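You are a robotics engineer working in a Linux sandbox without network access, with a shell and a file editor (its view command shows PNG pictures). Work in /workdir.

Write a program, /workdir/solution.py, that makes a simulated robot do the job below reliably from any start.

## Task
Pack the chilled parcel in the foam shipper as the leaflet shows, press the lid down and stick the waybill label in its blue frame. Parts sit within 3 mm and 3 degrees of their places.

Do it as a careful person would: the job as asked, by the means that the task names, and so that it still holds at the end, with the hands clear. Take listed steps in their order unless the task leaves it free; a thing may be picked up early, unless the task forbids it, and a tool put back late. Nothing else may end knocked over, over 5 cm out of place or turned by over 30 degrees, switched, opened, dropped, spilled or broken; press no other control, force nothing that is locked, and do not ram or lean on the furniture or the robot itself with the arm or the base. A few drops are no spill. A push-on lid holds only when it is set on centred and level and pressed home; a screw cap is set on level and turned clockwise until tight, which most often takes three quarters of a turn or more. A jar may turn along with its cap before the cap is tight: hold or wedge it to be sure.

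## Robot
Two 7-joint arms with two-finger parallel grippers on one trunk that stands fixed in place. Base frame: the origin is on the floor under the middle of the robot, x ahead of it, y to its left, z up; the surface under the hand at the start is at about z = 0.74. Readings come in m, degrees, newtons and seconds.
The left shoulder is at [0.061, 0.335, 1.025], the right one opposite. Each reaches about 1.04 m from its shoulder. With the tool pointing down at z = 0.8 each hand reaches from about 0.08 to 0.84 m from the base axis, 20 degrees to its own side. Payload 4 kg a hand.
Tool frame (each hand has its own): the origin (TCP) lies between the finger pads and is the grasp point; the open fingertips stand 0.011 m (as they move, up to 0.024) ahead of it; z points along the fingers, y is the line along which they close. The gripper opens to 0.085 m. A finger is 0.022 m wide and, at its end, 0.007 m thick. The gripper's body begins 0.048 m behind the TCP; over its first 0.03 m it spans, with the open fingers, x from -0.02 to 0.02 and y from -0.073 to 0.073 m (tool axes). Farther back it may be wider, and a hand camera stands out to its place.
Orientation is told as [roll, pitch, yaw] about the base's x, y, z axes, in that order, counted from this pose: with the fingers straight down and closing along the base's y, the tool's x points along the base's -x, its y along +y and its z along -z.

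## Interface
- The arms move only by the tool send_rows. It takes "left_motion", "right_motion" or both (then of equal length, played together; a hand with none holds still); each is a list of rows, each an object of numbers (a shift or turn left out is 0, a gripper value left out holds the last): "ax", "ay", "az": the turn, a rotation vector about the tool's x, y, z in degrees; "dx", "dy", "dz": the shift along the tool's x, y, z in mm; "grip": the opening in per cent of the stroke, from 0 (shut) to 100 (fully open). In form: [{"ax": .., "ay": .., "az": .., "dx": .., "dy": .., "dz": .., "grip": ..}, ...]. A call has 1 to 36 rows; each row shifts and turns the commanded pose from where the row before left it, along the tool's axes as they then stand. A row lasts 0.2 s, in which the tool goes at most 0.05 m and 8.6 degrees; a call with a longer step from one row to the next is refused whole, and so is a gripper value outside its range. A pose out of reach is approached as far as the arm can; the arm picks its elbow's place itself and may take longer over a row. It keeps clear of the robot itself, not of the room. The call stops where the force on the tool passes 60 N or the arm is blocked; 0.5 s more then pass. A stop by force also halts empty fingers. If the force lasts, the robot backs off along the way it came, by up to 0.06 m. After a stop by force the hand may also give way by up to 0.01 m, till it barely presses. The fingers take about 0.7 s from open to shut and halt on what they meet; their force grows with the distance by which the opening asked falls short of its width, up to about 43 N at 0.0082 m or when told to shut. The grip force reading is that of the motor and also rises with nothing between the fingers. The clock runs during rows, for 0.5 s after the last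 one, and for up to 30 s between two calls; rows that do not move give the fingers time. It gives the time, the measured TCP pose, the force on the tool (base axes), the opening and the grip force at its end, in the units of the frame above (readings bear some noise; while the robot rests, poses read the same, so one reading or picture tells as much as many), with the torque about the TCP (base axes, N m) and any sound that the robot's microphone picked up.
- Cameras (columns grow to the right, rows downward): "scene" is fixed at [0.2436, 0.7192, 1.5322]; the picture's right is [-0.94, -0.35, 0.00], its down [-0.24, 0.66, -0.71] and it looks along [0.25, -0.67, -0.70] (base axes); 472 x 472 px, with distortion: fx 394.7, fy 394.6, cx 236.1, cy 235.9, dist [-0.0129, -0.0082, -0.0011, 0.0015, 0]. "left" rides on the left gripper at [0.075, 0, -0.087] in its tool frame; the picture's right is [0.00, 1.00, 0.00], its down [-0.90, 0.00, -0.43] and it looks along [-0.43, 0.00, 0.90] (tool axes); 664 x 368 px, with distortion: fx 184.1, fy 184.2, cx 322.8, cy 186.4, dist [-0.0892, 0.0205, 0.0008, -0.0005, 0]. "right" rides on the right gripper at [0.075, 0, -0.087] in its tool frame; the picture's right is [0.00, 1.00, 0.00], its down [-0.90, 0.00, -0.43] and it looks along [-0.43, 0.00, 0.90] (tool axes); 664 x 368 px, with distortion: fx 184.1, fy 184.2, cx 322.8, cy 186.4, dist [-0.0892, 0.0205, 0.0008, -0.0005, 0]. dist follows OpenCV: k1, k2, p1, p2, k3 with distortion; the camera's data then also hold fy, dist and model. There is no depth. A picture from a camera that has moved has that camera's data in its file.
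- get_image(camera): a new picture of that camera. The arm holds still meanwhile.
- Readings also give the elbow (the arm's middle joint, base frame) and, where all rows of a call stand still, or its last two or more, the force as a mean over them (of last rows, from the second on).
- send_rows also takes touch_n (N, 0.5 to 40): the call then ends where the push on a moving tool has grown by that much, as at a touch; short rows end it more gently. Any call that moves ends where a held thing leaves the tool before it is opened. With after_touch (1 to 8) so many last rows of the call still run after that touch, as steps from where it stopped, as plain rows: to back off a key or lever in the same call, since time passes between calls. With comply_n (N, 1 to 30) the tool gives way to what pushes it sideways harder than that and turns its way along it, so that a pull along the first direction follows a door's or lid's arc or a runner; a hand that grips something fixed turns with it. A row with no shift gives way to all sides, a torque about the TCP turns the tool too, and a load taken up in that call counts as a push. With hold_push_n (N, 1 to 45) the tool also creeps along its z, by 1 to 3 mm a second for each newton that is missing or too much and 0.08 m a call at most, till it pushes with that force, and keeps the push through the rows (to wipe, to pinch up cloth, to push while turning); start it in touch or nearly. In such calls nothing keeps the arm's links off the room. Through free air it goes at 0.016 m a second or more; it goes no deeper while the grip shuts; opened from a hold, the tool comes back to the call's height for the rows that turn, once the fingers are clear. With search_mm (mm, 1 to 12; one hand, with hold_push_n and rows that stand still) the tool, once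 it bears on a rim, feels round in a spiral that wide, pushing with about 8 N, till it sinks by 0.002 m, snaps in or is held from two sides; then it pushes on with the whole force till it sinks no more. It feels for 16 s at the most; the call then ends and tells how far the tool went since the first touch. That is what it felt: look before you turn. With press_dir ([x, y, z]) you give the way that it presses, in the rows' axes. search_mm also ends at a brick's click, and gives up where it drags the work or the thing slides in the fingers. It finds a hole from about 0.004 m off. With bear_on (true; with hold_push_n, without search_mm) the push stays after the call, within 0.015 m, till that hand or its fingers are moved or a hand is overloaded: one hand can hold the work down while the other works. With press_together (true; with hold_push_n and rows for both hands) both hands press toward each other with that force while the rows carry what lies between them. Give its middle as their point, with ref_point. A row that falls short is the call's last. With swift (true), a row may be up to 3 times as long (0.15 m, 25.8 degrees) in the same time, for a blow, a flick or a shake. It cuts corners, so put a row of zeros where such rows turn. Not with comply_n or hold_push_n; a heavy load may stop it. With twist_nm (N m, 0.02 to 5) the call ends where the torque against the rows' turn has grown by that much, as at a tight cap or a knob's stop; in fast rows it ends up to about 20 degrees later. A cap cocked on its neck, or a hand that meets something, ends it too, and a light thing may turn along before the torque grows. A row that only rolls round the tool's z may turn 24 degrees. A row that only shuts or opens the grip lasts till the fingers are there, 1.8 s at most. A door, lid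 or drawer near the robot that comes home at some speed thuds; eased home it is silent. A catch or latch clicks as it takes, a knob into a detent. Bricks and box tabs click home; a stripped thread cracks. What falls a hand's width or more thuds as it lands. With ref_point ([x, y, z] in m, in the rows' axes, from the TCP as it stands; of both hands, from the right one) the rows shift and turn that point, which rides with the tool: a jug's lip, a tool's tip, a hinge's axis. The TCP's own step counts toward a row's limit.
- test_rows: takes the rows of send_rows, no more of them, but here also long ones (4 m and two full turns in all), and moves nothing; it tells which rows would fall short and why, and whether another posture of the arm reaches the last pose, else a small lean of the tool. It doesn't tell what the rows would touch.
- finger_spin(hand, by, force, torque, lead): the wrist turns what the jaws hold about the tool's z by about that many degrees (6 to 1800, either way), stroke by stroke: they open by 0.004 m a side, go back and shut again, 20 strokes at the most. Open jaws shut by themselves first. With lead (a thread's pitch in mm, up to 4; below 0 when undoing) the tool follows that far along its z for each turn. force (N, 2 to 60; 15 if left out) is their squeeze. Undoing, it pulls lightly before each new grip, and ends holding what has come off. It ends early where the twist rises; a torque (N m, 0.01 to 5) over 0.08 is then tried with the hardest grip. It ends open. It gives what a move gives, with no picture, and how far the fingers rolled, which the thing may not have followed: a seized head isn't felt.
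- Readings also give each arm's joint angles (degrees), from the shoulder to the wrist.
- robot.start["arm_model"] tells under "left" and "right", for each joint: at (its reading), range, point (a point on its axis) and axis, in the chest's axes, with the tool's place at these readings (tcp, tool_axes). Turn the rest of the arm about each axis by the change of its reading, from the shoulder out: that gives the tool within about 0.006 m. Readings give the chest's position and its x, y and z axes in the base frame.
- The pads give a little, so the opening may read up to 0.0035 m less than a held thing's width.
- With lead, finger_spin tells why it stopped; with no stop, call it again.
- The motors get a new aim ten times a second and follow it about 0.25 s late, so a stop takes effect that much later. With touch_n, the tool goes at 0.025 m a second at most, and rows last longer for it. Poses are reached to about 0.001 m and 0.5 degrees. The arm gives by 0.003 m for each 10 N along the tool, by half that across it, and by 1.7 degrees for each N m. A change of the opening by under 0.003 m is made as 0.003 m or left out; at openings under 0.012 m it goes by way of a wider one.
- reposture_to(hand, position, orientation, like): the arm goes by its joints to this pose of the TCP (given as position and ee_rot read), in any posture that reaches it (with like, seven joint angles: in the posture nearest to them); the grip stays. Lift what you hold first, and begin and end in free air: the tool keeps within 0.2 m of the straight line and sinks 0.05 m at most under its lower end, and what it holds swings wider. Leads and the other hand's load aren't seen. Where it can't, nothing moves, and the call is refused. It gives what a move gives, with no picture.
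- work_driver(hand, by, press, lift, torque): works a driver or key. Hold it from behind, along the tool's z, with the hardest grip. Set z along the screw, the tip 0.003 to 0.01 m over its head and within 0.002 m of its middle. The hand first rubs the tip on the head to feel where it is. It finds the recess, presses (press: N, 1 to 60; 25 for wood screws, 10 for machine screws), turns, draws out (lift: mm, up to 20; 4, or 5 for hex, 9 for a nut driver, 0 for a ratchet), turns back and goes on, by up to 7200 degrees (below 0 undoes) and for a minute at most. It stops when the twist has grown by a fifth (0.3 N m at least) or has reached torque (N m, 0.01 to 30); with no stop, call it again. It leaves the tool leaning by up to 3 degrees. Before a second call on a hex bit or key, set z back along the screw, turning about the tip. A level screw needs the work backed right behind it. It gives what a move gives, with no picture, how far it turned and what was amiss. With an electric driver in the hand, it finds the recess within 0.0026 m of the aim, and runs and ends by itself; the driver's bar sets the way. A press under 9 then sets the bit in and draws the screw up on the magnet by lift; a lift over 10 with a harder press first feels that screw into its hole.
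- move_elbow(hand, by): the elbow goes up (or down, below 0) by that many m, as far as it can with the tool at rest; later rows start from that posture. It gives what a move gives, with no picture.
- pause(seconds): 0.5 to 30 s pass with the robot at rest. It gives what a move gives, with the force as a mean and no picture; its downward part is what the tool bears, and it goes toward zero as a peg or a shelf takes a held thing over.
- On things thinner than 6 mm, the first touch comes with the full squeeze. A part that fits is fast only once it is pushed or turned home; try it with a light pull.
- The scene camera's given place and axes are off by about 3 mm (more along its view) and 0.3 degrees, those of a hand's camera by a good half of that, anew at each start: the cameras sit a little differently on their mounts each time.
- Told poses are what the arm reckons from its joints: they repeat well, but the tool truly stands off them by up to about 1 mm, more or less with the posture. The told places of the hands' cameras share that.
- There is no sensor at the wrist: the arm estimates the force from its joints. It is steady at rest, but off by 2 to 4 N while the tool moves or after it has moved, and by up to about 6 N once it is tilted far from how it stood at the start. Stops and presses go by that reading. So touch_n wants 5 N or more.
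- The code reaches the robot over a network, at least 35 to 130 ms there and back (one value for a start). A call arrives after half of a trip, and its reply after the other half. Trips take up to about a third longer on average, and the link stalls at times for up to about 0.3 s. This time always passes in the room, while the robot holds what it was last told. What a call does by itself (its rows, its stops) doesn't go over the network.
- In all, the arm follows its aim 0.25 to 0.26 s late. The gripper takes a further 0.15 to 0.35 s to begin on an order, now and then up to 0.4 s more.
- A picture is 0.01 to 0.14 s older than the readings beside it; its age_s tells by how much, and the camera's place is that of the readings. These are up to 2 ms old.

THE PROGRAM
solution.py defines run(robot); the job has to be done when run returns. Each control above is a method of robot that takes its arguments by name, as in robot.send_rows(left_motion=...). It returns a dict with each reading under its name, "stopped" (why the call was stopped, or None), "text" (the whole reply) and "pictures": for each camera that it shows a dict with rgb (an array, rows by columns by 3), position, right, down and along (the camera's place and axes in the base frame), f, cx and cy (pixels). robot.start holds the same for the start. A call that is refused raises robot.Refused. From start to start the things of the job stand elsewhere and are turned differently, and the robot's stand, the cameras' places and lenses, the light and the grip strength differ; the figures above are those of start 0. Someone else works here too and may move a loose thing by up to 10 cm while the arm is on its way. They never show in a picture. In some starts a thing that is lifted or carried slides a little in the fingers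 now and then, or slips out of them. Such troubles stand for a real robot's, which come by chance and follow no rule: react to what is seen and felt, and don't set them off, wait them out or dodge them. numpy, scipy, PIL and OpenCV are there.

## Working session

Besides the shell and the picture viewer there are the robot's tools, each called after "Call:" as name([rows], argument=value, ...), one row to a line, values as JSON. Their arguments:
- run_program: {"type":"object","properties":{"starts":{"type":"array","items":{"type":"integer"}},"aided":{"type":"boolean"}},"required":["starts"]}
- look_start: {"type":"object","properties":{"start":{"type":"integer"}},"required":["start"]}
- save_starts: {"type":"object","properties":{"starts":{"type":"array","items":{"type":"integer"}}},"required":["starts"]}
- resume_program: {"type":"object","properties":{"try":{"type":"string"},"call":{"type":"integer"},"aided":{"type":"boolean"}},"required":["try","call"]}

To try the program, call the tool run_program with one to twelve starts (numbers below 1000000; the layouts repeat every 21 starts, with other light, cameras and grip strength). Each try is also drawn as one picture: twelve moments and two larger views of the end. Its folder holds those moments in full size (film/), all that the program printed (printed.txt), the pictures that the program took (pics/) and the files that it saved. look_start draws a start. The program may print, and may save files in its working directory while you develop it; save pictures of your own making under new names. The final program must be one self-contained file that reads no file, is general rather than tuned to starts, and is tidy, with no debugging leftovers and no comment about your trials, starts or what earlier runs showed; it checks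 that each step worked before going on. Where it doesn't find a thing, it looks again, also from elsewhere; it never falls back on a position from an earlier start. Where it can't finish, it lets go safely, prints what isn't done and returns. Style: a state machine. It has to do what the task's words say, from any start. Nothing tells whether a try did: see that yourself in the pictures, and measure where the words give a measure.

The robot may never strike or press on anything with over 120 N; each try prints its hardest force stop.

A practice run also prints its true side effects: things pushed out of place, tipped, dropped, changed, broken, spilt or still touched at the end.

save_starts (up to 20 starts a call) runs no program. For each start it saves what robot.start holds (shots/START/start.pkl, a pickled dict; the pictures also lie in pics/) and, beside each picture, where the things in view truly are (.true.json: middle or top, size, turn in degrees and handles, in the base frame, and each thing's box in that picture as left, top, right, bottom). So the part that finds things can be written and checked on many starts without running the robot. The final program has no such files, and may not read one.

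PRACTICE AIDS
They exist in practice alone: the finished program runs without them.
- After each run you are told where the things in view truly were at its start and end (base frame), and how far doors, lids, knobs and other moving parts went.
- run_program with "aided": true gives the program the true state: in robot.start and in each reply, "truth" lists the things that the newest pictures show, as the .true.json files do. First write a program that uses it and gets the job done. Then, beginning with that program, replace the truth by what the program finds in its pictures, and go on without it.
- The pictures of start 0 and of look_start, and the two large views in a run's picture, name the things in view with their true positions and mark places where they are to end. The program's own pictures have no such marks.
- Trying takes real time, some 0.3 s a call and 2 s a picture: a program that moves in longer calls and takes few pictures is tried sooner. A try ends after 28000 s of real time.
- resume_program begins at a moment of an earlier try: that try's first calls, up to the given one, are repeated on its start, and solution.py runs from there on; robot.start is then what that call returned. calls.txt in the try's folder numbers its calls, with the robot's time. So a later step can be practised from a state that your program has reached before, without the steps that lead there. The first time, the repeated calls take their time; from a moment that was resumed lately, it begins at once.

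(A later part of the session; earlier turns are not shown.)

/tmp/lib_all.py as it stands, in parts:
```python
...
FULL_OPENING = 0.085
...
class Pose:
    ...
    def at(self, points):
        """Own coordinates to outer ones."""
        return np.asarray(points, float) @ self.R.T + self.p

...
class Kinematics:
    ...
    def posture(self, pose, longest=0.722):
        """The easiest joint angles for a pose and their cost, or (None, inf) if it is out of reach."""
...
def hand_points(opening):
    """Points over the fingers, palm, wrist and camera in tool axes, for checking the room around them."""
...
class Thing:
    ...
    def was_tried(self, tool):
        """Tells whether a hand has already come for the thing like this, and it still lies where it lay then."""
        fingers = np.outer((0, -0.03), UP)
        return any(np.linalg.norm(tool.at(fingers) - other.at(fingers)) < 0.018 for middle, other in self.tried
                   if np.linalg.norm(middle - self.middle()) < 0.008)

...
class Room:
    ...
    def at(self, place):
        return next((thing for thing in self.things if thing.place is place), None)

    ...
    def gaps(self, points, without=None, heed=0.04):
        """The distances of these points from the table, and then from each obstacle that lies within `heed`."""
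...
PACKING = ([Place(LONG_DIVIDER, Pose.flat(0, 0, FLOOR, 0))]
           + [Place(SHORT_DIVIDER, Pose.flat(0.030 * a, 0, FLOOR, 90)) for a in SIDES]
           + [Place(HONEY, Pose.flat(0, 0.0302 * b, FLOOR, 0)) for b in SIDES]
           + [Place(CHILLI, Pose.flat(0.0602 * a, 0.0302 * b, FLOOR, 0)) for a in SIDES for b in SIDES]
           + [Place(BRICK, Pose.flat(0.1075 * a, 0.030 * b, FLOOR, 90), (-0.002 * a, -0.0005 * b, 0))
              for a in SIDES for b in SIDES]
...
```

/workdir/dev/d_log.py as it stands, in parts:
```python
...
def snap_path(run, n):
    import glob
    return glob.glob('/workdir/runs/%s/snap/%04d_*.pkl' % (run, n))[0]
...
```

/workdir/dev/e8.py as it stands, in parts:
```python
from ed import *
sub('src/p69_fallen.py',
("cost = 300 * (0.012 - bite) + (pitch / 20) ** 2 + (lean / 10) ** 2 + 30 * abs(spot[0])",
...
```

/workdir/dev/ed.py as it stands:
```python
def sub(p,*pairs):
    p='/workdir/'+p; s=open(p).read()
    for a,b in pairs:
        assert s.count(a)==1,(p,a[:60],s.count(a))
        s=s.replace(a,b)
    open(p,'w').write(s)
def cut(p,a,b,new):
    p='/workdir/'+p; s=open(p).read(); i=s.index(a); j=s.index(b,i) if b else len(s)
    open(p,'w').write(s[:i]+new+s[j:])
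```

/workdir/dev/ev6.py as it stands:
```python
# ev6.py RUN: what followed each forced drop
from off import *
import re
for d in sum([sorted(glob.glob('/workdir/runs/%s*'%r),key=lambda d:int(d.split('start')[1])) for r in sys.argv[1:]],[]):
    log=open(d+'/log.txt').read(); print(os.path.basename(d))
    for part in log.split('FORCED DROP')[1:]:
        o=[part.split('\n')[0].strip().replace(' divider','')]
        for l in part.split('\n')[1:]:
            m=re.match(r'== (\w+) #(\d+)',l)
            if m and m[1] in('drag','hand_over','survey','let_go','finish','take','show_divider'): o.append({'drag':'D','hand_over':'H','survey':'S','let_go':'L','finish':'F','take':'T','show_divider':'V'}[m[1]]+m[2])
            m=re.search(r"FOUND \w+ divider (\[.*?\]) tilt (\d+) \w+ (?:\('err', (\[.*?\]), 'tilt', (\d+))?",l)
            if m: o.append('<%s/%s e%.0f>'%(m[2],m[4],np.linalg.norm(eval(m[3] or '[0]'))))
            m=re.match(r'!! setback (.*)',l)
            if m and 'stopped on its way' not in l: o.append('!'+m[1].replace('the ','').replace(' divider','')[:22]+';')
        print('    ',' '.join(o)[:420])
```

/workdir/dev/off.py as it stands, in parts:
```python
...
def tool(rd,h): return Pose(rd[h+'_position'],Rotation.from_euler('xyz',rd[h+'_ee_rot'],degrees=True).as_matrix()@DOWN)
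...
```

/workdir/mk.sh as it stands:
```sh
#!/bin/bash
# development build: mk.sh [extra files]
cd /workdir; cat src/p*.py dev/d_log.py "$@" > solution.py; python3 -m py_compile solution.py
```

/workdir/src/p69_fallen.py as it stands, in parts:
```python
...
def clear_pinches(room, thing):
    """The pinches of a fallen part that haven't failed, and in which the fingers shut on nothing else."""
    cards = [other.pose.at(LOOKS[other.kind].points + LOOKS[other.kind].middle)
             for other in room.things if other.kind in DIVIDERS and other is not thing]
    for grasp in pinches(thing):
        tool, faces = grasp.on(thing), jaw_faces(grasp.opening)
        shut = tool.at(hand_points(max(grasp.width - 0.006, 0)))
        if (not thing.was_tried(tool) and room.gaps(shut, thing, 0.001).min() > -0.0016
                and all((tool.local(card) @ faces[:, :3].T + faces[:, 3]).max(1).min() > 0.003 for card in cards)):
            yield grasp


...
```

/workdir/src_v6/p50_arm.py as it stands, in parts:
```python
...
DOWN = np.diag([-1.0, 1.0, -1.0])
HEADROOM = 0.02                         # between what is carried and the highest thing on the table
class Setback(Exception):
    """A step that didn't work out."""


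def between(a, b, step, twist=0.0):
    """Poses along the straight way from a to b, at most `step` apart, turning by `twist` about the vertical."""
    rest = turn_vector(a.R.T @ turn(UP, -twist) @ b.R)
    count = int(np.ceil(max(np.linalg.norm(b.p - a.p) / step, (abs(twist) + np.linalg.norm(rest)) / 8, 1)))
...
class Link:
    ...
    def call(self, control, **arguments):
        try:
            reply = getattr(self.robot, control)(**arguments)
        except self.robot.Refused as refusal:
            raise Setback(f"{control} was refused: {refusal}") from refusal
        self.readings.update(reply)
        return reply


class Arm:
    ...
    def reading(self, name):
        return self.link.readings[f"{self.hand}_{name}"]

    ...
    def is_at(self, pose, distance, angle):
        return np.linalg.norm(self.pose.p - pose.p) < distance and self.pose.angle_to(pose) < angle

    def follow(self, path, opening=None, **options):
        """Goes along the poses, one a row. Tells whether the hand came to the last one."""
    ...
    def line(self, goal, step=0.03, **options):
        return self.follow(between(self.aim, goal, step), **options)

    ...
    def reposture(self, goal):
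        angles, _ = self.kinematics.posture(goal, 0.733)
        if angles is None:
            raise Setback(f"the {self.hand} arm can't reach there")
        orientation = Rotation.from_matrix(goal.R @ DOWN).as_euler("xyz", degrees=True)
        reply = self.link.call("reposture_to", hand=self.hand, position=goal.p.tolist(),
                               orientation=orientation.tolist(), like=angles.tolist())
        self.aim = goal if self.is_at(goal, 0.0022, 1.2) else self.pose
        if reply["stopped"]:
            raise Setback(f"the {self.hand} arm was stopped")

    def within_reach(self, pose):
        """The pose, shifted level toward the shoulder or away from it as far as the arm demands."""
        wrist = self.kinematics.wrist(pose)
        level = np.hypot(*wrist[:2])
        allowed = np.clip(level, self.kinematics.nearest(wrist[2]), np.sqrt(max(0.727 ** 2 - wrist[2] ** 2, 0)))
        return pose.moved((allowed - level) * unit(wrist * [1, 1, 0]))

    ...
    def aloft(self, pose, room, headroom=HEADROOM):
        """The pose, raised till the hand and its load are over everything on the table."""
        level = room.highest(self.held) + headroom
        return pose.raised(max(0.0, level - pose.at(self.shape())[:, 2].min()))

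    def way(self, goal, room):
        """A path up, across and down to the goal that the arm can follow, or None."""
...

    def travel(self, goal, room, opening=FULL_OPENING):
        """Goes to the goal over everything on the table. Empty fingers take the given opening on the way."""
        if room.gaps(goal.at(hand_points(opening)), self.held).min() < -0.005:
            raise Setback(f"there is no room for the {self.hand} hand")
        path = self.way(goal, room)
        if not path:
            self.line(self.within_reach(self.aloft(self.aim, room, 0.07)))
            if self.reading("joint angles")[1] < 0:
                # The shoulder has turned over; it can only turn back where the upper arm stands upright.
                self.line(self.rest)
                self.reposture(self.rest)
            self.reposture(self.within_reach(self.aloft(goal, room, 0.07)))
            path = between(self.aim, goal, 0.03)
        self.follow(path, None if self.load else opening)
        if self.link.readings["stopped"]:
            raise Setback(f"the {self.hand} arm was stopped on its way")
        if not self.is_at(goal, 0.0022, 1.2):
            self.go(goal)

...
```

```bash
cd /workdir/dev; cat > e9.py <<'E'
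from ed import *
sub('src/p69_fallen.py',
("""        shut = tool.at(hand_points(max(grasp.width - 0.006, 0)))
        if (not thing.was_tried(tool) and room.gaps(shut, thing, 0.001).min() > -0.0016
""","""        gaps = room.gaps(tool.at(hand_points(max(grasp.width - 0.006, 0))), thing, 0.001)
        if (gaps[0] > -0.003 and gaps[1:].min() > -0.0016 and not thing.was_tried(tool)
"""),
('''in which the fingers shut on nothing else."""''','''in which the fingers shut on nothing else.
    As they shut, they may scrape along the table."""'''))
sub('src/p50_arm.py',
('''    """A step that didn't work out."""
''','''    """A step that didn't work out."""


class Refusal(Setback):
    """A call that the robot refused."""
'''),
('''raise Setback(f"{control} was refused''','''raise Refusal(f"{control} was refused'''),
('''        angles, _ = self.kinematics.posture(goal, 0.733)
        if angles is None:
            raise Setback(f"the {self.hand} arm can't reach there")
        orientation = Rotation.from_matrix(goal.R @ DOWN).as_euler("xyz", degrees=True)
        reply = self.link.call("reposture_to", hand=self.hand, position=goal.p.tolist(),
                               orientation=orientation.tolist(), like=angles.tolist())
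        self.aim = goal if self.is_at(goal, 0.0022, 1.2) else self.pose
        if reply["stopped"]:
            raise Setback(f"the {self.hand} arm was stopped")
''','''        """Goes to the goal by the joints, into the easiest posture. Tells whether there was a way."""
        angles, _ = self.kinematics.posture(goal, 0.733)
        if angles is None:
            return False
        orientation = Rotation.from_matrix(goal.R @ DOWN).as_euler("xyz", degrees=True)
        try:
            reply = self.link.call("reposture_to", hand=self.hand, position=goal.p.tolist(),
                                   orientation=orientation.tolist(), like=angles.tolist())
        except Refusal:
            return False
        self.aim = goal if self.is_at(goal, 0.0022, 1.2) else self.pose
        if reply["stopped"]:
            raise Setback(f"the {self.hand} arm was stopped")
        return True
'''),
('''    def travel(self, goal, room, opening=FULL_OPENING):
''','''    def detour(self, goal, room):
        """Changes the arm's posture on the way to the goal, by way of its rest if need be. Gives the path left."""
        self.line(self.within_reach(self.aloft(self.aim, room, 0.07)))
        if self.reading("joint angles")[1] < 0:
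            # The shoulder has turned over; it can only turn back where the upper arm stands upright.
            self.line(self.rest)
            self.reposture(self.rest)
        above = [self.within_reach(self.aloft(goal, room, headroom)) for headroom in (0.07, 0.04, HEADROOM)]
        if not self.reposture(above[0]):
            path = self.reposture(self.rest) and self.way(goal, room)
            if path:
                return path
            if not any(map(self.reposture, above)):
                raise Setback(f"the {self.hand} arm finds no way there")
        return between(self.aim, goal, 0.03)

    def travel(self, goal, room, opening=FULL_OPENING):
'''),
('''        path = self.way(goal, room)
        if not path:
            self.line(self.within_reach(self.aloft(self.aim, room, 0.07)))
            if self.reading("joint angles")[1] < 0:
                # The shoulder has turned over; it can only turn back where the upper arm stands upright.
                self.line(self.rest)
                self.reposture(self.rest)
            self.reposture(self.within_reach(self.aloft(goal, room, 0.07)))
            path = between(self.aim, goal, 0.03)
        self.follow(path, None if self.load else opening)
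''','''        self.follow(self.way(goal, room) or self.detour(goal, room), None if self.load else opening)
'''))
E
python3 e9.py; cd ..; cat > dev/x38.py <<'E'
RESUME = (snap_path('076_start22', 76), 'hand_over')
def STOP_AT(job, name): return name == 'choose' or job.setbacks > 4
E
./mk.sh dev/x38.py; ls runs/076_start22/snap runs/076_start24/snap; sed -n 76,78p runs/076_start22/calls.txt | cut -c1-100
```

```text
runs/076_start22/snap:
0040_choose.pkl
0050_recover.pkl
0052_seek.pkl
0070_choose.pkl
0076_hand_over.pkl
0079_recover.pkl
0081_hand_over.pkl
0084_recover.pkl
0086_hand_over.pkl
0089_recover.pkl
0091_hand_over.pkl
0094_recover.pkl
0096_hand_over.pkl
0099_recover.pkl
0101_hand_over.pkl
0104_recover.pkl

runs/076_start24/snap:
0040_choose.pkl
0050_recover.pkl
0052_seek.pkl
0070_choose.pkl
0076_show_divider.pkl
0088_recover.pkl
0090_show_divider.pkl
0100_recover.pkl
0105_recover.pkl
0110_recover.pkl
0112_show_divider.pkl
0122_recover.pkl
0127_recover.pkl
76 107.0 s send_rows
77 107.1 s test_rows
78 107.2 s test_rows
```

Call:
resume_program(try="076_start22", call=76, aided=true)

```text
start 22: the program ran to its end; ended at 121 s after 38 calls; force stops 0; side effects: cold long is still touched; picture: runs/077_start22/film.png
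truly, at the start (base frame, m): foam shipper middle [0.441, -0.019, 0.771], turned 179.0 degrees; long divider middle [0.763, 0.03, 0.767], turned -90.0 degrees; short divider middle [0.725, 0.03, 0.767], turned -90.0 degrees; short divider middle [0.687, 0.03, 0.767], turned -90.0 degrees; chilli sauce bottle middle [0.439, -0.174, 0.779], turned -140.0 degrees; honey bottle middle [0.658, -0.117, 0.779], turned -2.0 degrees; chilli sauce bottle middle [0.584, -0.163, 0.779], turned -13.0 degrees; chilli sauce bottle middle [0.767, -0.371, 0.779], turned -164.0 degrees; honey bottle middle [0.44, -0.34, 0.779], turned -113.0 degrees; chilli sauce bottle middle [0.528, -0.249, 0.779], turned -150.0 degrees; ice brick middle [0.665, 0.395, 0.774], turned -122.0 degrees; ice brick middle [0.877, 0.392, 0.774], turned -53.0 degrees; ice brick middle [0.593, 0.279, 0.774], turned -31.0 degrees; ice brick middle [0.49, 0.157, 0.774], turned -156.0 degrees; foam lid middle [0.399, 0.346, 0.777], turned 25.0 degrees; waybill label middle [0.716, -0.232, 0.815], turned -94.0 degrees
truly, at the end (base frame, m): foam shipper middle [0.441, -0.019, 0.771], turned 179.0 degrees; long divider middle [0.655, 0.002, 0.914], turned -79.0 degrees; short divider middle [0.725, 0.03, 0.767], turned -90.0 degrees; short divider middle [0.69, 0.03, 0.767], turned -90.0 degrees; chilli sauce bottle middle [0.439, -0.174, 0.779], turned -140.0 degrees; honey bottle middle [0.658, -0.117, 0.779], turned -2.0 degrees; chilli sauce bottle middle [0.584, -0.163, 0.779], turned -13.0 degrees; chilli sauce bottle middle [0.767, -0.371, 0.779], turned -164.0 degrees; honey bottle middle [0.44, -0.34, 0.779], turned -113.0 degrees; chilli sauce bottle middle [0.528, -0.249, 0.779], turned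 -150.0 degrees; ice brick middle [0.665, 0.395, 0.774], turned -122.0 degrees; ice brick middle [0.877, 0.392, 0.774], turned -53.0 degrees; ice brick middle [0.593, 0.279, 0.774], turned -31.0 degrees; ice brick middle [0.49, 0.157, 0.774], turned -156.0 degrees; foam lid middle [0.399, 0.346, 0.777], turned 25.0 degrees; waybill label middle [0.716, -0.232, 0.815], turned -94.0 degrees
```

```bash
cd /workdir; cut -c1-230 runs/077*/log.txt | grep -v 'fit\[' | head -40; sed -i "s/076_start22', 76), 'hand_over'/076_start24', 76), 'show_divider'/" dev/x38.py; ./mk.sh dev/x38.py
```

```text
== hand_over #76 t107.0 
  #77 test left hand would fall short: row 9, 10, 11, 12, 13 (row 9: joint 6 at its end (1 is at the shoulder); short by 0.014 m and 11.0 degrees; another posture of the arm reaches the last pose)
  #78 test left hand would fall short: row 22, 23 (row 22: joint 7 at its end (1 is at the shoulder); short by 0.009 m and 4.0 degrees; another posture of the arm reaches the last pose)
  #79 t109.0 send_ l n6 [0.6349, 0.0926, 0.9319] F [0.0, -0.2, -1.1] w 0.0437 32.5 q [6, 38, 0, 90, -53, 47, -67] 
!! setback the left arm finds no way there
== recover #79 t109.0 
  #80 t110.5 send_ l n2 [0.6348, 0.0925, 0.9316] F [-0.2, -0.1, -1.1] w 0.0437 32.8 q [6, 38, 0, 90, -53, 47, -67] 
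  #81 t111.5 send_ r n2 [0.42, -0.4502, 1.0202] F [-0.4, -1.9, 1.1] w 0.0853 0.0 q [-41, 14, -28, 98, 7, 70, 12] 
== retry #81 t111.5 
== carry #81 t111.5 
== hand_over #81 t111.5 
  #82 test left hand would fall short: row 6, 7, 8, 9, 10, 11, 12 (row 6: joint 6 at its end (1 is at the shoulder); short by 0.008 m and 4.0 degrees; another posture of the arm reaches the last pose)
  #83 test left hand would fall short: row 18, 19 (row 18: joint 7 at its end (1 is at the shoulder); short by 0.008 m and 5.0 degrees; another posture of the arm reaches the last pose)
  #84 t112.8 send_ l n2 [0.6348, 0.0925, 0.9316] F [-0.1, -0.1, -1.0] w 0.0437 32.2 q [6, 38, 0, 90, -53, 47, -67] 
!! setback the left arm finds no way there
== recover #84 t112.8 
  #85 t114.3 send_ l n2 [0.6348, 0.0924, 0.9316] F [-0.4, -0.2, -1.1] w 0.0437 33.4 q [6, 38, 0, 90, -53, 47, -67] 
  #86 t115.3 send_ r n2 [0.42, -0.4502, 1.0202] F [-0.3, -2.0, 1.0] w 0.0853 0.0 q [-41, 14, -28, 98, 7, 70, 12] 
== retry #86 t115.3 
== carry #86 t115.3 
== hand_over #86 t115.3 
  #87 test left hand would fall short: row 6, 7, 8, 9, 10, 11, 12 (row 6: joint 6 at its end (1 is at the shoulder); short by 0.008 m and 4.0 degrees; another posture of the arm reaches the last pose)
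  #88 test left hand would fall short: row 18, 19 (row 18: joint 7 at its end (1 is at the shoulder); short by 0.008 m and 5.0 degrees; another posture of the arm reaches the last pose)
  #89 t116.6 send_ l n2 [0.6348, 0.0925, 0.9316] F [-0.1, 0.0, -1.0] w 0.0437 33.3 q [6, 38, 0, 90, -53, 47, -67] 
!! setback the left arm finds no way there
== recover #89 t116.6 
  #90 t118.1 send_ l n2 [0.6348, 0.0925, 0.9316] F [-0.1, -0.2, -1.2] w 0.0437 33.1 q [6, 38, 0, 90, -53, 47, -67] 
  #91 t119.1 send_ r n2 [0.42, -0.4502, 1.0202] F [-0.4, -1.8, 1.1] w 0.0853 0.0 q [-41, 14, -28, 98, 7, 70, 12] 
== retry #91 t119.1 
== carry #91 t119.1 
== hand_over #91 t119.1 
  #92 test left hand would fall short: row 6, 7, 8, 9, 10, 11, 12 (row 6: joint 6 at its end (1 is at the shoulder); short by 0.008 m and 4.0 degrees; another posture of the arm reaches the last pose)
  #93 test left hand would fall short: row 18, 19 (row 18: joint 7 at its end (1 is at the shoulder); short by 0.008 m and 5.0 degrees; another posture of the arm reaches the last pose)
  #94 t120.3 send_ l n2 [0.6348, 0.0925, 0.9316] F [-0.2, -0.2, -1.3] w 0.0437 32.7 q [6, 38, 0, 90, -53, 47, -67] 
!! setback the left arm finds no way there
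== recover #94 t120.3 
== end t120.3
```

Call:
resume_program(try="076_start24", call=76, aided=true)

```text
start 24: the program ran to its end; ended at 139 s after 23 calls; force stops 0; side effects: none; picture: runs/078_start24/film.png
truly, at the start (base frame, m): foam shipper middle [0.484, 0.077, 0.771], turned 4.0 degrees; long divider middle [0.763, 0.03, 0.767], turned -90.0 degrees; short divider middle [0.725, 0.03, 0.767], turned -90.0 degrees; short divider middle [0.687, 0.03, 0.767], turned -90.0 degrees; chilli sauce bottle middle [0.618, -0.098, 0.779], turned -72.0 degrees; honey bottle middle [0.698, -0.354, 0.779], turned -131.0 degrees; chilli sauce bottle middle [0.566, -0.194, 0.779], turned -36.0 degrees; chilli sauce bottle middle [0.453, -0.356, 0.779], turned 163.0 degrees; honey bottle middle [0.716, -0.128, 0.779], turned 111.0 degrees; chilli sauce bottle middle [0.425, -0.178, 0.779], turned 45.0 degrees; ice brick middle [0.335, 0.349, 0.774], turned 142.0 degrees; ice brick middle [0.623, 0.437, 0.774], turned -33.0 degrees; ice brick middle [0.378, 0.236, 0.774], turned 121.0 degrees; ice brick middle [0.857, 0.391, 0.774], turned -126.0 degrees; foam lid middle [0.588, 0.27, 0.777], turned -2.0 degrees; waybill label middle [0.718, -0.24, 0.815], turned -90.0 degrees
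truly, at the end (base frame, m): foam shipper middle [0.484, 0.076, 0.771], turned 4.0 degrees; long divider middle [0.484, 0.076, 0.777], turned -176.0 degrees; short divider middle [0.725, 0.03, 0.767], turned -90.0 degrees; short divider middle [0.687, 0.03, 0.767], turned -90.0 degrees; chilli sauce bottle middle [0.618, -0.098, 0.779], turned -72.0 degrees; honey bottle middle [0.698, -0.354, 0.779], turned -131.0 degrees; chilli sauce bottle middle [0.566, -0.194, 0.779], turned -36.0 degrees; chilli sauce bottle middle [0.453, -0.356, 0.779], turned 163.0 degrees; honey bottle middle [0.716, -0.128, 0.779], turned 111.0 degrees; chilli sauce bottle middle [0.425, -0.178, 0.779], turned 45.0 degrees; ice brick middle [0.335, 0.349, 0.774], turned 142.0 degrees; ice brick middle [0.623, 0.437, 0.774], turned -33.0 degrees; ice brick middle [0.378, 0.236, 0.774], turned 121.0 degrees; ice brick middle [0.857, 0.391, 0.774], turned -126.0 degrees; foam lid middle [0.588, 0.27, 0.777], turned -2.0 degrees; waybill label middle [0.718, -0.24, 0.815], turned -90.0 degrees
```

```bash
cd /workdir; cut -c1-230 runs/078*/log.txt | grep -v 'fit\[' | head -32
```

```text
== show_divider #76 t94.7 
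  #78 t102.6 send_ l n36 [0.5629, -0.0103, 0.9331] F [1.5, 0.2, 1.1] w 0.0029 16.2 q [40, 41, -7, 71, 27, 65, 93] 
  #79 t103.7 send_ l n3 [0.5514, -0.0174, 0.9348] F [1.7, 1.7, 0.2] w 0.0029 16.5 q [38, 38, -11, 79, 30, 56, 103] 
  #80 t104.7 send_ l n2 [0.5473, -0.0195, 0.9302] F [2.7, 1.7, 1.8] w 0.0029 16.2 q [38, 38, -12, 78, 29, 58, 105] 
  #82 t109.7 send_ r n22 [0.6636, -0.1631, 0.9303] F [0.9, 0.1, -1.1] w 0.0852 0.0 q [-23, 76, -58, 43, -4, 87, 100] 
  #83 pic right | true-believed tool [8.3, 0.0, 14.4] yaw 0.3 tilt 14 | shipper [-0.2, -0.2] -0.0
== carry #83 t109.7 
  #85 t114.9 send_ r n22 [0.42, -0.4493, 1.02] F [0.4, 1.1, -0.9] w 0.0852 0.1 q [-38, 13, -24, 98, 6, 70, 13] 
  #86 test left hand would fall short: row 17, 19, 20, 21, 22, 23, 24 (row 17: joint 6 at its end (1 is at the shoulder); short by 0.005 m and 4.0 degrees; no clear posture reaches the last pose from here; it does with the tool tu
  #87 test left hand would fall short: row 14, 15, 16, 17, 18, 19, 20, 21, 22, 23, 24, 25, 26, 27 (row 14: joint 7 at its end (1 is at the shoulder); short by 0.003 m and 7.0 degrees; no clear posture reaches the last pose from he
  #88 t116.3 send_ l n3 [0.5472, -0.0191, 0.9844] F [0.1, 1.5, 0.3] w 0.0029 16.3 q [38, 35, -12, 73, 27, 65, 109] 
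  #89 t121.9 repos l n0 [0.4199, 0.4505, 1.0205] F [0.3, -0.8, -0.7] w 0.0029 16.3 q [-39, 13, -25, 98, 6, 70, 12] 
  #91 t124.9 send_ l n10 [0.5654, 0.0835, 0.8972] F [1.8, -1.2, 4.1] w 0.0029 16.4 q [16, 72, -23, 21, 5, 117, -32] 
  #92 t125.7 send_ l n2 [0.5654, 0.0835, 0.8971] F [2.0, -1.2, 4.0] w 0.0029 16.1 q [16, 72, -23, 21, 5, 117, -32] left hand out of reach, approached as far as the arm can: row 1 (row 1: joint 6 at its end (1 is at the shoulder); 
  #93 pic left | true-believed tool [-1.4, 0.3, -1.7] yaw -0.4 tilt 2 | shipper [-0.2, -0.2] -0.0
== insert #93 t125.7 
  #94 t128.5 send_ l n11 [0.5638, 0.0824, 0.8489] F [3.0, -0.7, 2.4] w 0.0029 16.3 q [15, 75, -26, 24, 8, 113, -32] 
  #95 t133.4 send_ l n23 [0.5633, 0.0823, 0.7925] F [1.6, -0.8, 4.2] w 0.0029 17.2 q [14, 78, -25, 26, 8, 108, -30] stopped in row 22 (left hand): the force on the tool changed by as much as was asked; the commanded pose now lies 
== let_go #95 t133.4 
     LETGO [-0.9, -0.2, -3.2]
  #96 t134.9 send_ l n1 [0.5633, 0.0823, 0.7927] F [1.5, -1.0, 4.1] w 0.014 0.1 q [14, 78, -25, 26, 8, 108, -30] 
  #97 t137.0 send_ l n8 [0.5626, 0.0825, 0.8881] F [0.7, 0.9, 2.9] w 0.014 0.1 q [16, 72, -18, 21, 1, 118, -31] left hand out of reach, approached as far as the arm can: row 7 (row 7: joint 6 at its end (1 is at the shoulder); sho
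  #98 t138.9 send_ l n1 [0.5625, 0.0824, 0.8879] F [0.6, 0.9, 2.7] w 0.0852 0.0 q [16, 72, -18, 21, 1, 118, -31] 
== inspect #98 t138.9 
  #99 pic left | true-believed box [-0.7, -0.9, 0.0] yaw -0.0 tilt 0 | shipper [-0.6, -1.0] -0.0
== choose #99 t138.9 
== end t138.9
```

```bash
cd /workdir/dev; cat > e10.py <<'E'
from ed import *
sub('src/p50_arm.py',
("""            path = self.reposture(self.rest) and self.way(goal, room)
""","""            self.follow(self.way(self.rest, room) or [])
            self.reposture(self.rest)
            path = self.way(goal, room)
"""))
E
python3 e10.py; cd ..; sed -i "s/076_start24', 76), 'show_divider'/076_start22', 76), 'hand_over'/; s/setbacks > 4/setbacks > 2/" dev/x38.py; ./mk.sh dev/x38.py
```

```text
(no output)
```

Call:
resume_program(try="076_start22", call=76, aided=true)

```text
start 22: the program ran to its end; ended at 144 s after 33 calls; force stops 0; side effects: none; picture: runs/079_start22/film.png
truly, at the start (base frame, m): foam shipper middle [0.441, -0.019, 0.771], turned 179.0 degrees; long divider middle [0.763, 0.03, 0.767], turned -90.0 degrees; short divider middle [0.725, 0.03, 0.767], turned -90.0 degrees; short divider middle [0.687, 0.03, 0.767], turned -90.0 degrees; chilli sauce bottle middle [0.439, -0.174, 0.779], turned -140.0 degrees; honey bottle middle [0.658, -0.117, 0.779], turned -2.0 degrees; chilli sauce bottle middle [0.584, -0.163, 0.779], turned -13.0 degrees; chilli sauce bottle middle [0.767, -0.371, 0.779], turned -164.0 degrees; honey bottle middle [0.44, -0.34, 0.779], turned -113.0 degrees; chilli sauce bottle middle [0.528, -0.249, 0.779], turned -150.0 degrees; ice brick middle [0.665, 0.395, 0.774], turned -122.0 degrees; ice brick middle [0.877, 0.392, 0.774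], turned -53.0 degrees; ice brick middle [0.593, 0.279, 0.774], turned -31.0 degrees; ice brick middle [0.49, 0.157, 0.774], turned -156.0 degrees; foam lid middle [0.399, 0.346, 0.777], turned 25.0 degrees; waybill label middle [0.716, -0.232, 0.815], turned -94.0 degrees
truly, at the end (base frame, m): foam shipper middle [0.441, -0.019, 0.771], turned 179.0 degrees; long divider middle [0.601, 0.003, 0.79], turned -27.0 degrees; short divider middle [0.725, 0.03, 0.767], turned -90.0 degrees; short divider middle [0.69, 0.03, 0.767], turned -90.0 degrees; chilli sauce bottle middle [0.439, -0.174, 0.779], turned -140.0 degrees; honey bottle middle [0.658, -0.117, 0.779], turned -2.0 degrees; chilli sauce bottle middle [0.584, -0.163, 0.779], turned -13.0 degrees; chilli sauce bottle middle [0.767, -0.371, 0.779], turned -164.0 degrees; honey bottle middle [0.44, -0.34, 0.779], turned -113.0 degrees; chilli sauce bottle middle [0.528, -0.249, 0.779], turned -150.0 degrees; ice brick middle [0.665, 0.395, 0.774], turned -122.0 degrees; ice brick middle [0.877, 0.392, 0.774], turned -53.0 degrees; ice brick middle [0.593, 0.279, 0.774], turned -31.0 degrees; ice brick middle [0.49, 0.157, 0.774], turned -156.0 degrees; foam lid middle [0.399, 0.346, 0.777], turned 25.0 degrees; waybill label middle [0.716, -0.232, 0.815], turned -94.0 degrees
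```

```bash
cd /workdir; cut -c1-210 runs/079*/log.txt | grep -v 'fit\[' | head -24; tail -4 runs/079*/log.txt | cut -c1-150
```

```text
== hand_over #76 t107.0 
  #77 test left hand would fall short: row 9, 10, 11, 12, 13 (row 9: joint 6 at its end (1 is at the shoulder); short by 0.014 m and 11.0 degrees; another posture of the arm reaches the last pose)
  #78 test left hand would fall short: row 22, 23 (row 22: joint 7 at its end (1 is at the shoulder); short by 0.009 m and 4.0 degrees; another posture of the arm reaches the last pose)
  #79 t109.0 send_ l n6 [0.6348, 0.0919, 0.9316] F [-0.2, 0.1, -1.0] w 0.0437 32.5 q [6, 38, 0, 90, -53, 47, -67] 
  #81 t113.7 send_ l n19 [0.4207, 0.4495, 1.0205] F [1.3, 0.5, 0.9] w 0.0437 32.7 q [-18, 12, 1, 98, 0, 70, 18] 
  #82 t115.7 repos l n0 [0.4197, 0.4503, 1.0199] F [0.5, 1.9, 0.2] w 0.0437 32.9 q [-40, 14, -27, 98, 6, 70, 12] 
  #84 t121.3 send_ l n24 [0.4839, -0.009, 1.0129] F [-0.7, 1.3, -1.4] w 0.0437 32.1 q [-5, 29, -64, 100, 47, 45, 73] 
  #86 t122.8 send_ r n12 [0.4757, -0.3381, 1.0091] F [-0.3, -0.3, 0.2] w 0.0205 0.0 q [-35, 30, -32, 83, -6, 83, 4] heard: thud, thud stopped in row 4 (left hand): the held thing left the tool; the commanded po
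!! setback the right arm was stopped on its way
== recover #86 t122.8 
  #87 t123.8 send_ l n2 [0.4837, -0.0089, 1.0133] F [-0.1, 2.1, -2.5] w 0.0 26.6 q [-5, 29, -65, 100, 47, 45, 74] 
  #88 t124.8 send_ r n2 [0.4756, -0.338, 1.0091] F [-0.4, -0.5, 0.5] w 0.0205 0.0 q [-35, 30, -32, 83, -6, 83, 4] 
== retry #88 t124.8 
== seek #88 t124.8 
  #90 t126.8 send_ r n5 [0.4198, -0.4504, 1.0201] F [0.3, -0.6, 0.7] w 0.0853 0.1 q [-41, 14, -28, 98, 7, 70, 12] 
  #92 t130.3 send_ l n14 [0.421, 0.1243, 0.8918] F [-0.6, -0.6, 0.4] w 0.0853 0.1 q [-30, 39, -62, 115, 18, 35, 54] 
  #93 pic left
  #95 t132.4 send_ l n6 [0.5527, 0.0269, 0.9313] F [0.4, 1.0, -0.4] w 0.0853 0.1 q [23, 51, -33, 56, 32, 87, 39] 
  #96 pic left
  #98 t134.6 send_ l n6 [0.6854, 0.1239, 0.8918] F [3.0, -1.4, -1.2] w 0.0853 0.1 q [-11, 61, -48, 56, 18, 67, 69] 
  #99 pic left
  #101 t139.7 send_ l n13 [0.6238, 0.0975, 0.9269] F [1.6, 1.5, 2.8] w 0.0853 0.1 q [16, 54, -21, 45, 17, 89, 0] 
  #102 pic left
  #104 t142.0 send_ l n6 [0.5165, 0.0526, 0.8935] F [1.2, 1.2, -0.2] w 0.0853 0.0 q [10, 30, -30, 110, 43, 23, -40] 
     fit[fit_from] share 0.91 n904 shift [-0.3, -0.5, 2.1] turn 10.4
== choose #108 t144.2 
     FOUND long divider [0.601, 0.003, 0.79] tilt 100 True ('err', [0.1, -0.1, -0.3], 'tilt', 99)
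== end t144.2
```

```bash
cd /workdir; cat > dev/x39.py <<'E'
# one bottle and one brick are dropped on their way
import random
DONE = []; WHICH = []
def DROP(job, spy, rows):
    th = job.plan.thing
    if not WHICH:
        random.seed(int(abs(job.link.readings['left_position'][1]) * 1e5 + abs(job.link.readings['right_position'][0]) * 1e7))
        WHICH.extend([PACKING[random.randrange(3, 9)], PACKING[random.randrange(9, 13)]])
    if spy.state == 'carry' and not th.fallen and len(rows) > 5 and job.plan.place in WHICH and job.plan.place not in DONE:
        DONE.append(job.plan.place)
        return random.randrange(1, int(len(rows) * 0.7) + 1)
E
./mk.sh dev/x39.py; sed -i 's/FOUND \\w+ divider/FOUND [a-z ]+?/' dev/ev6.py; grep -n FOUND dev/ev6.py | cut -c1-120
```

```text
11:            m=re.search(r"FOUND [a-z ]+? (\[.*?\]) tilt (\d+) \w+ (?:\('err', (\[.*?\]), 'tilt', (\d+))?",l)
```

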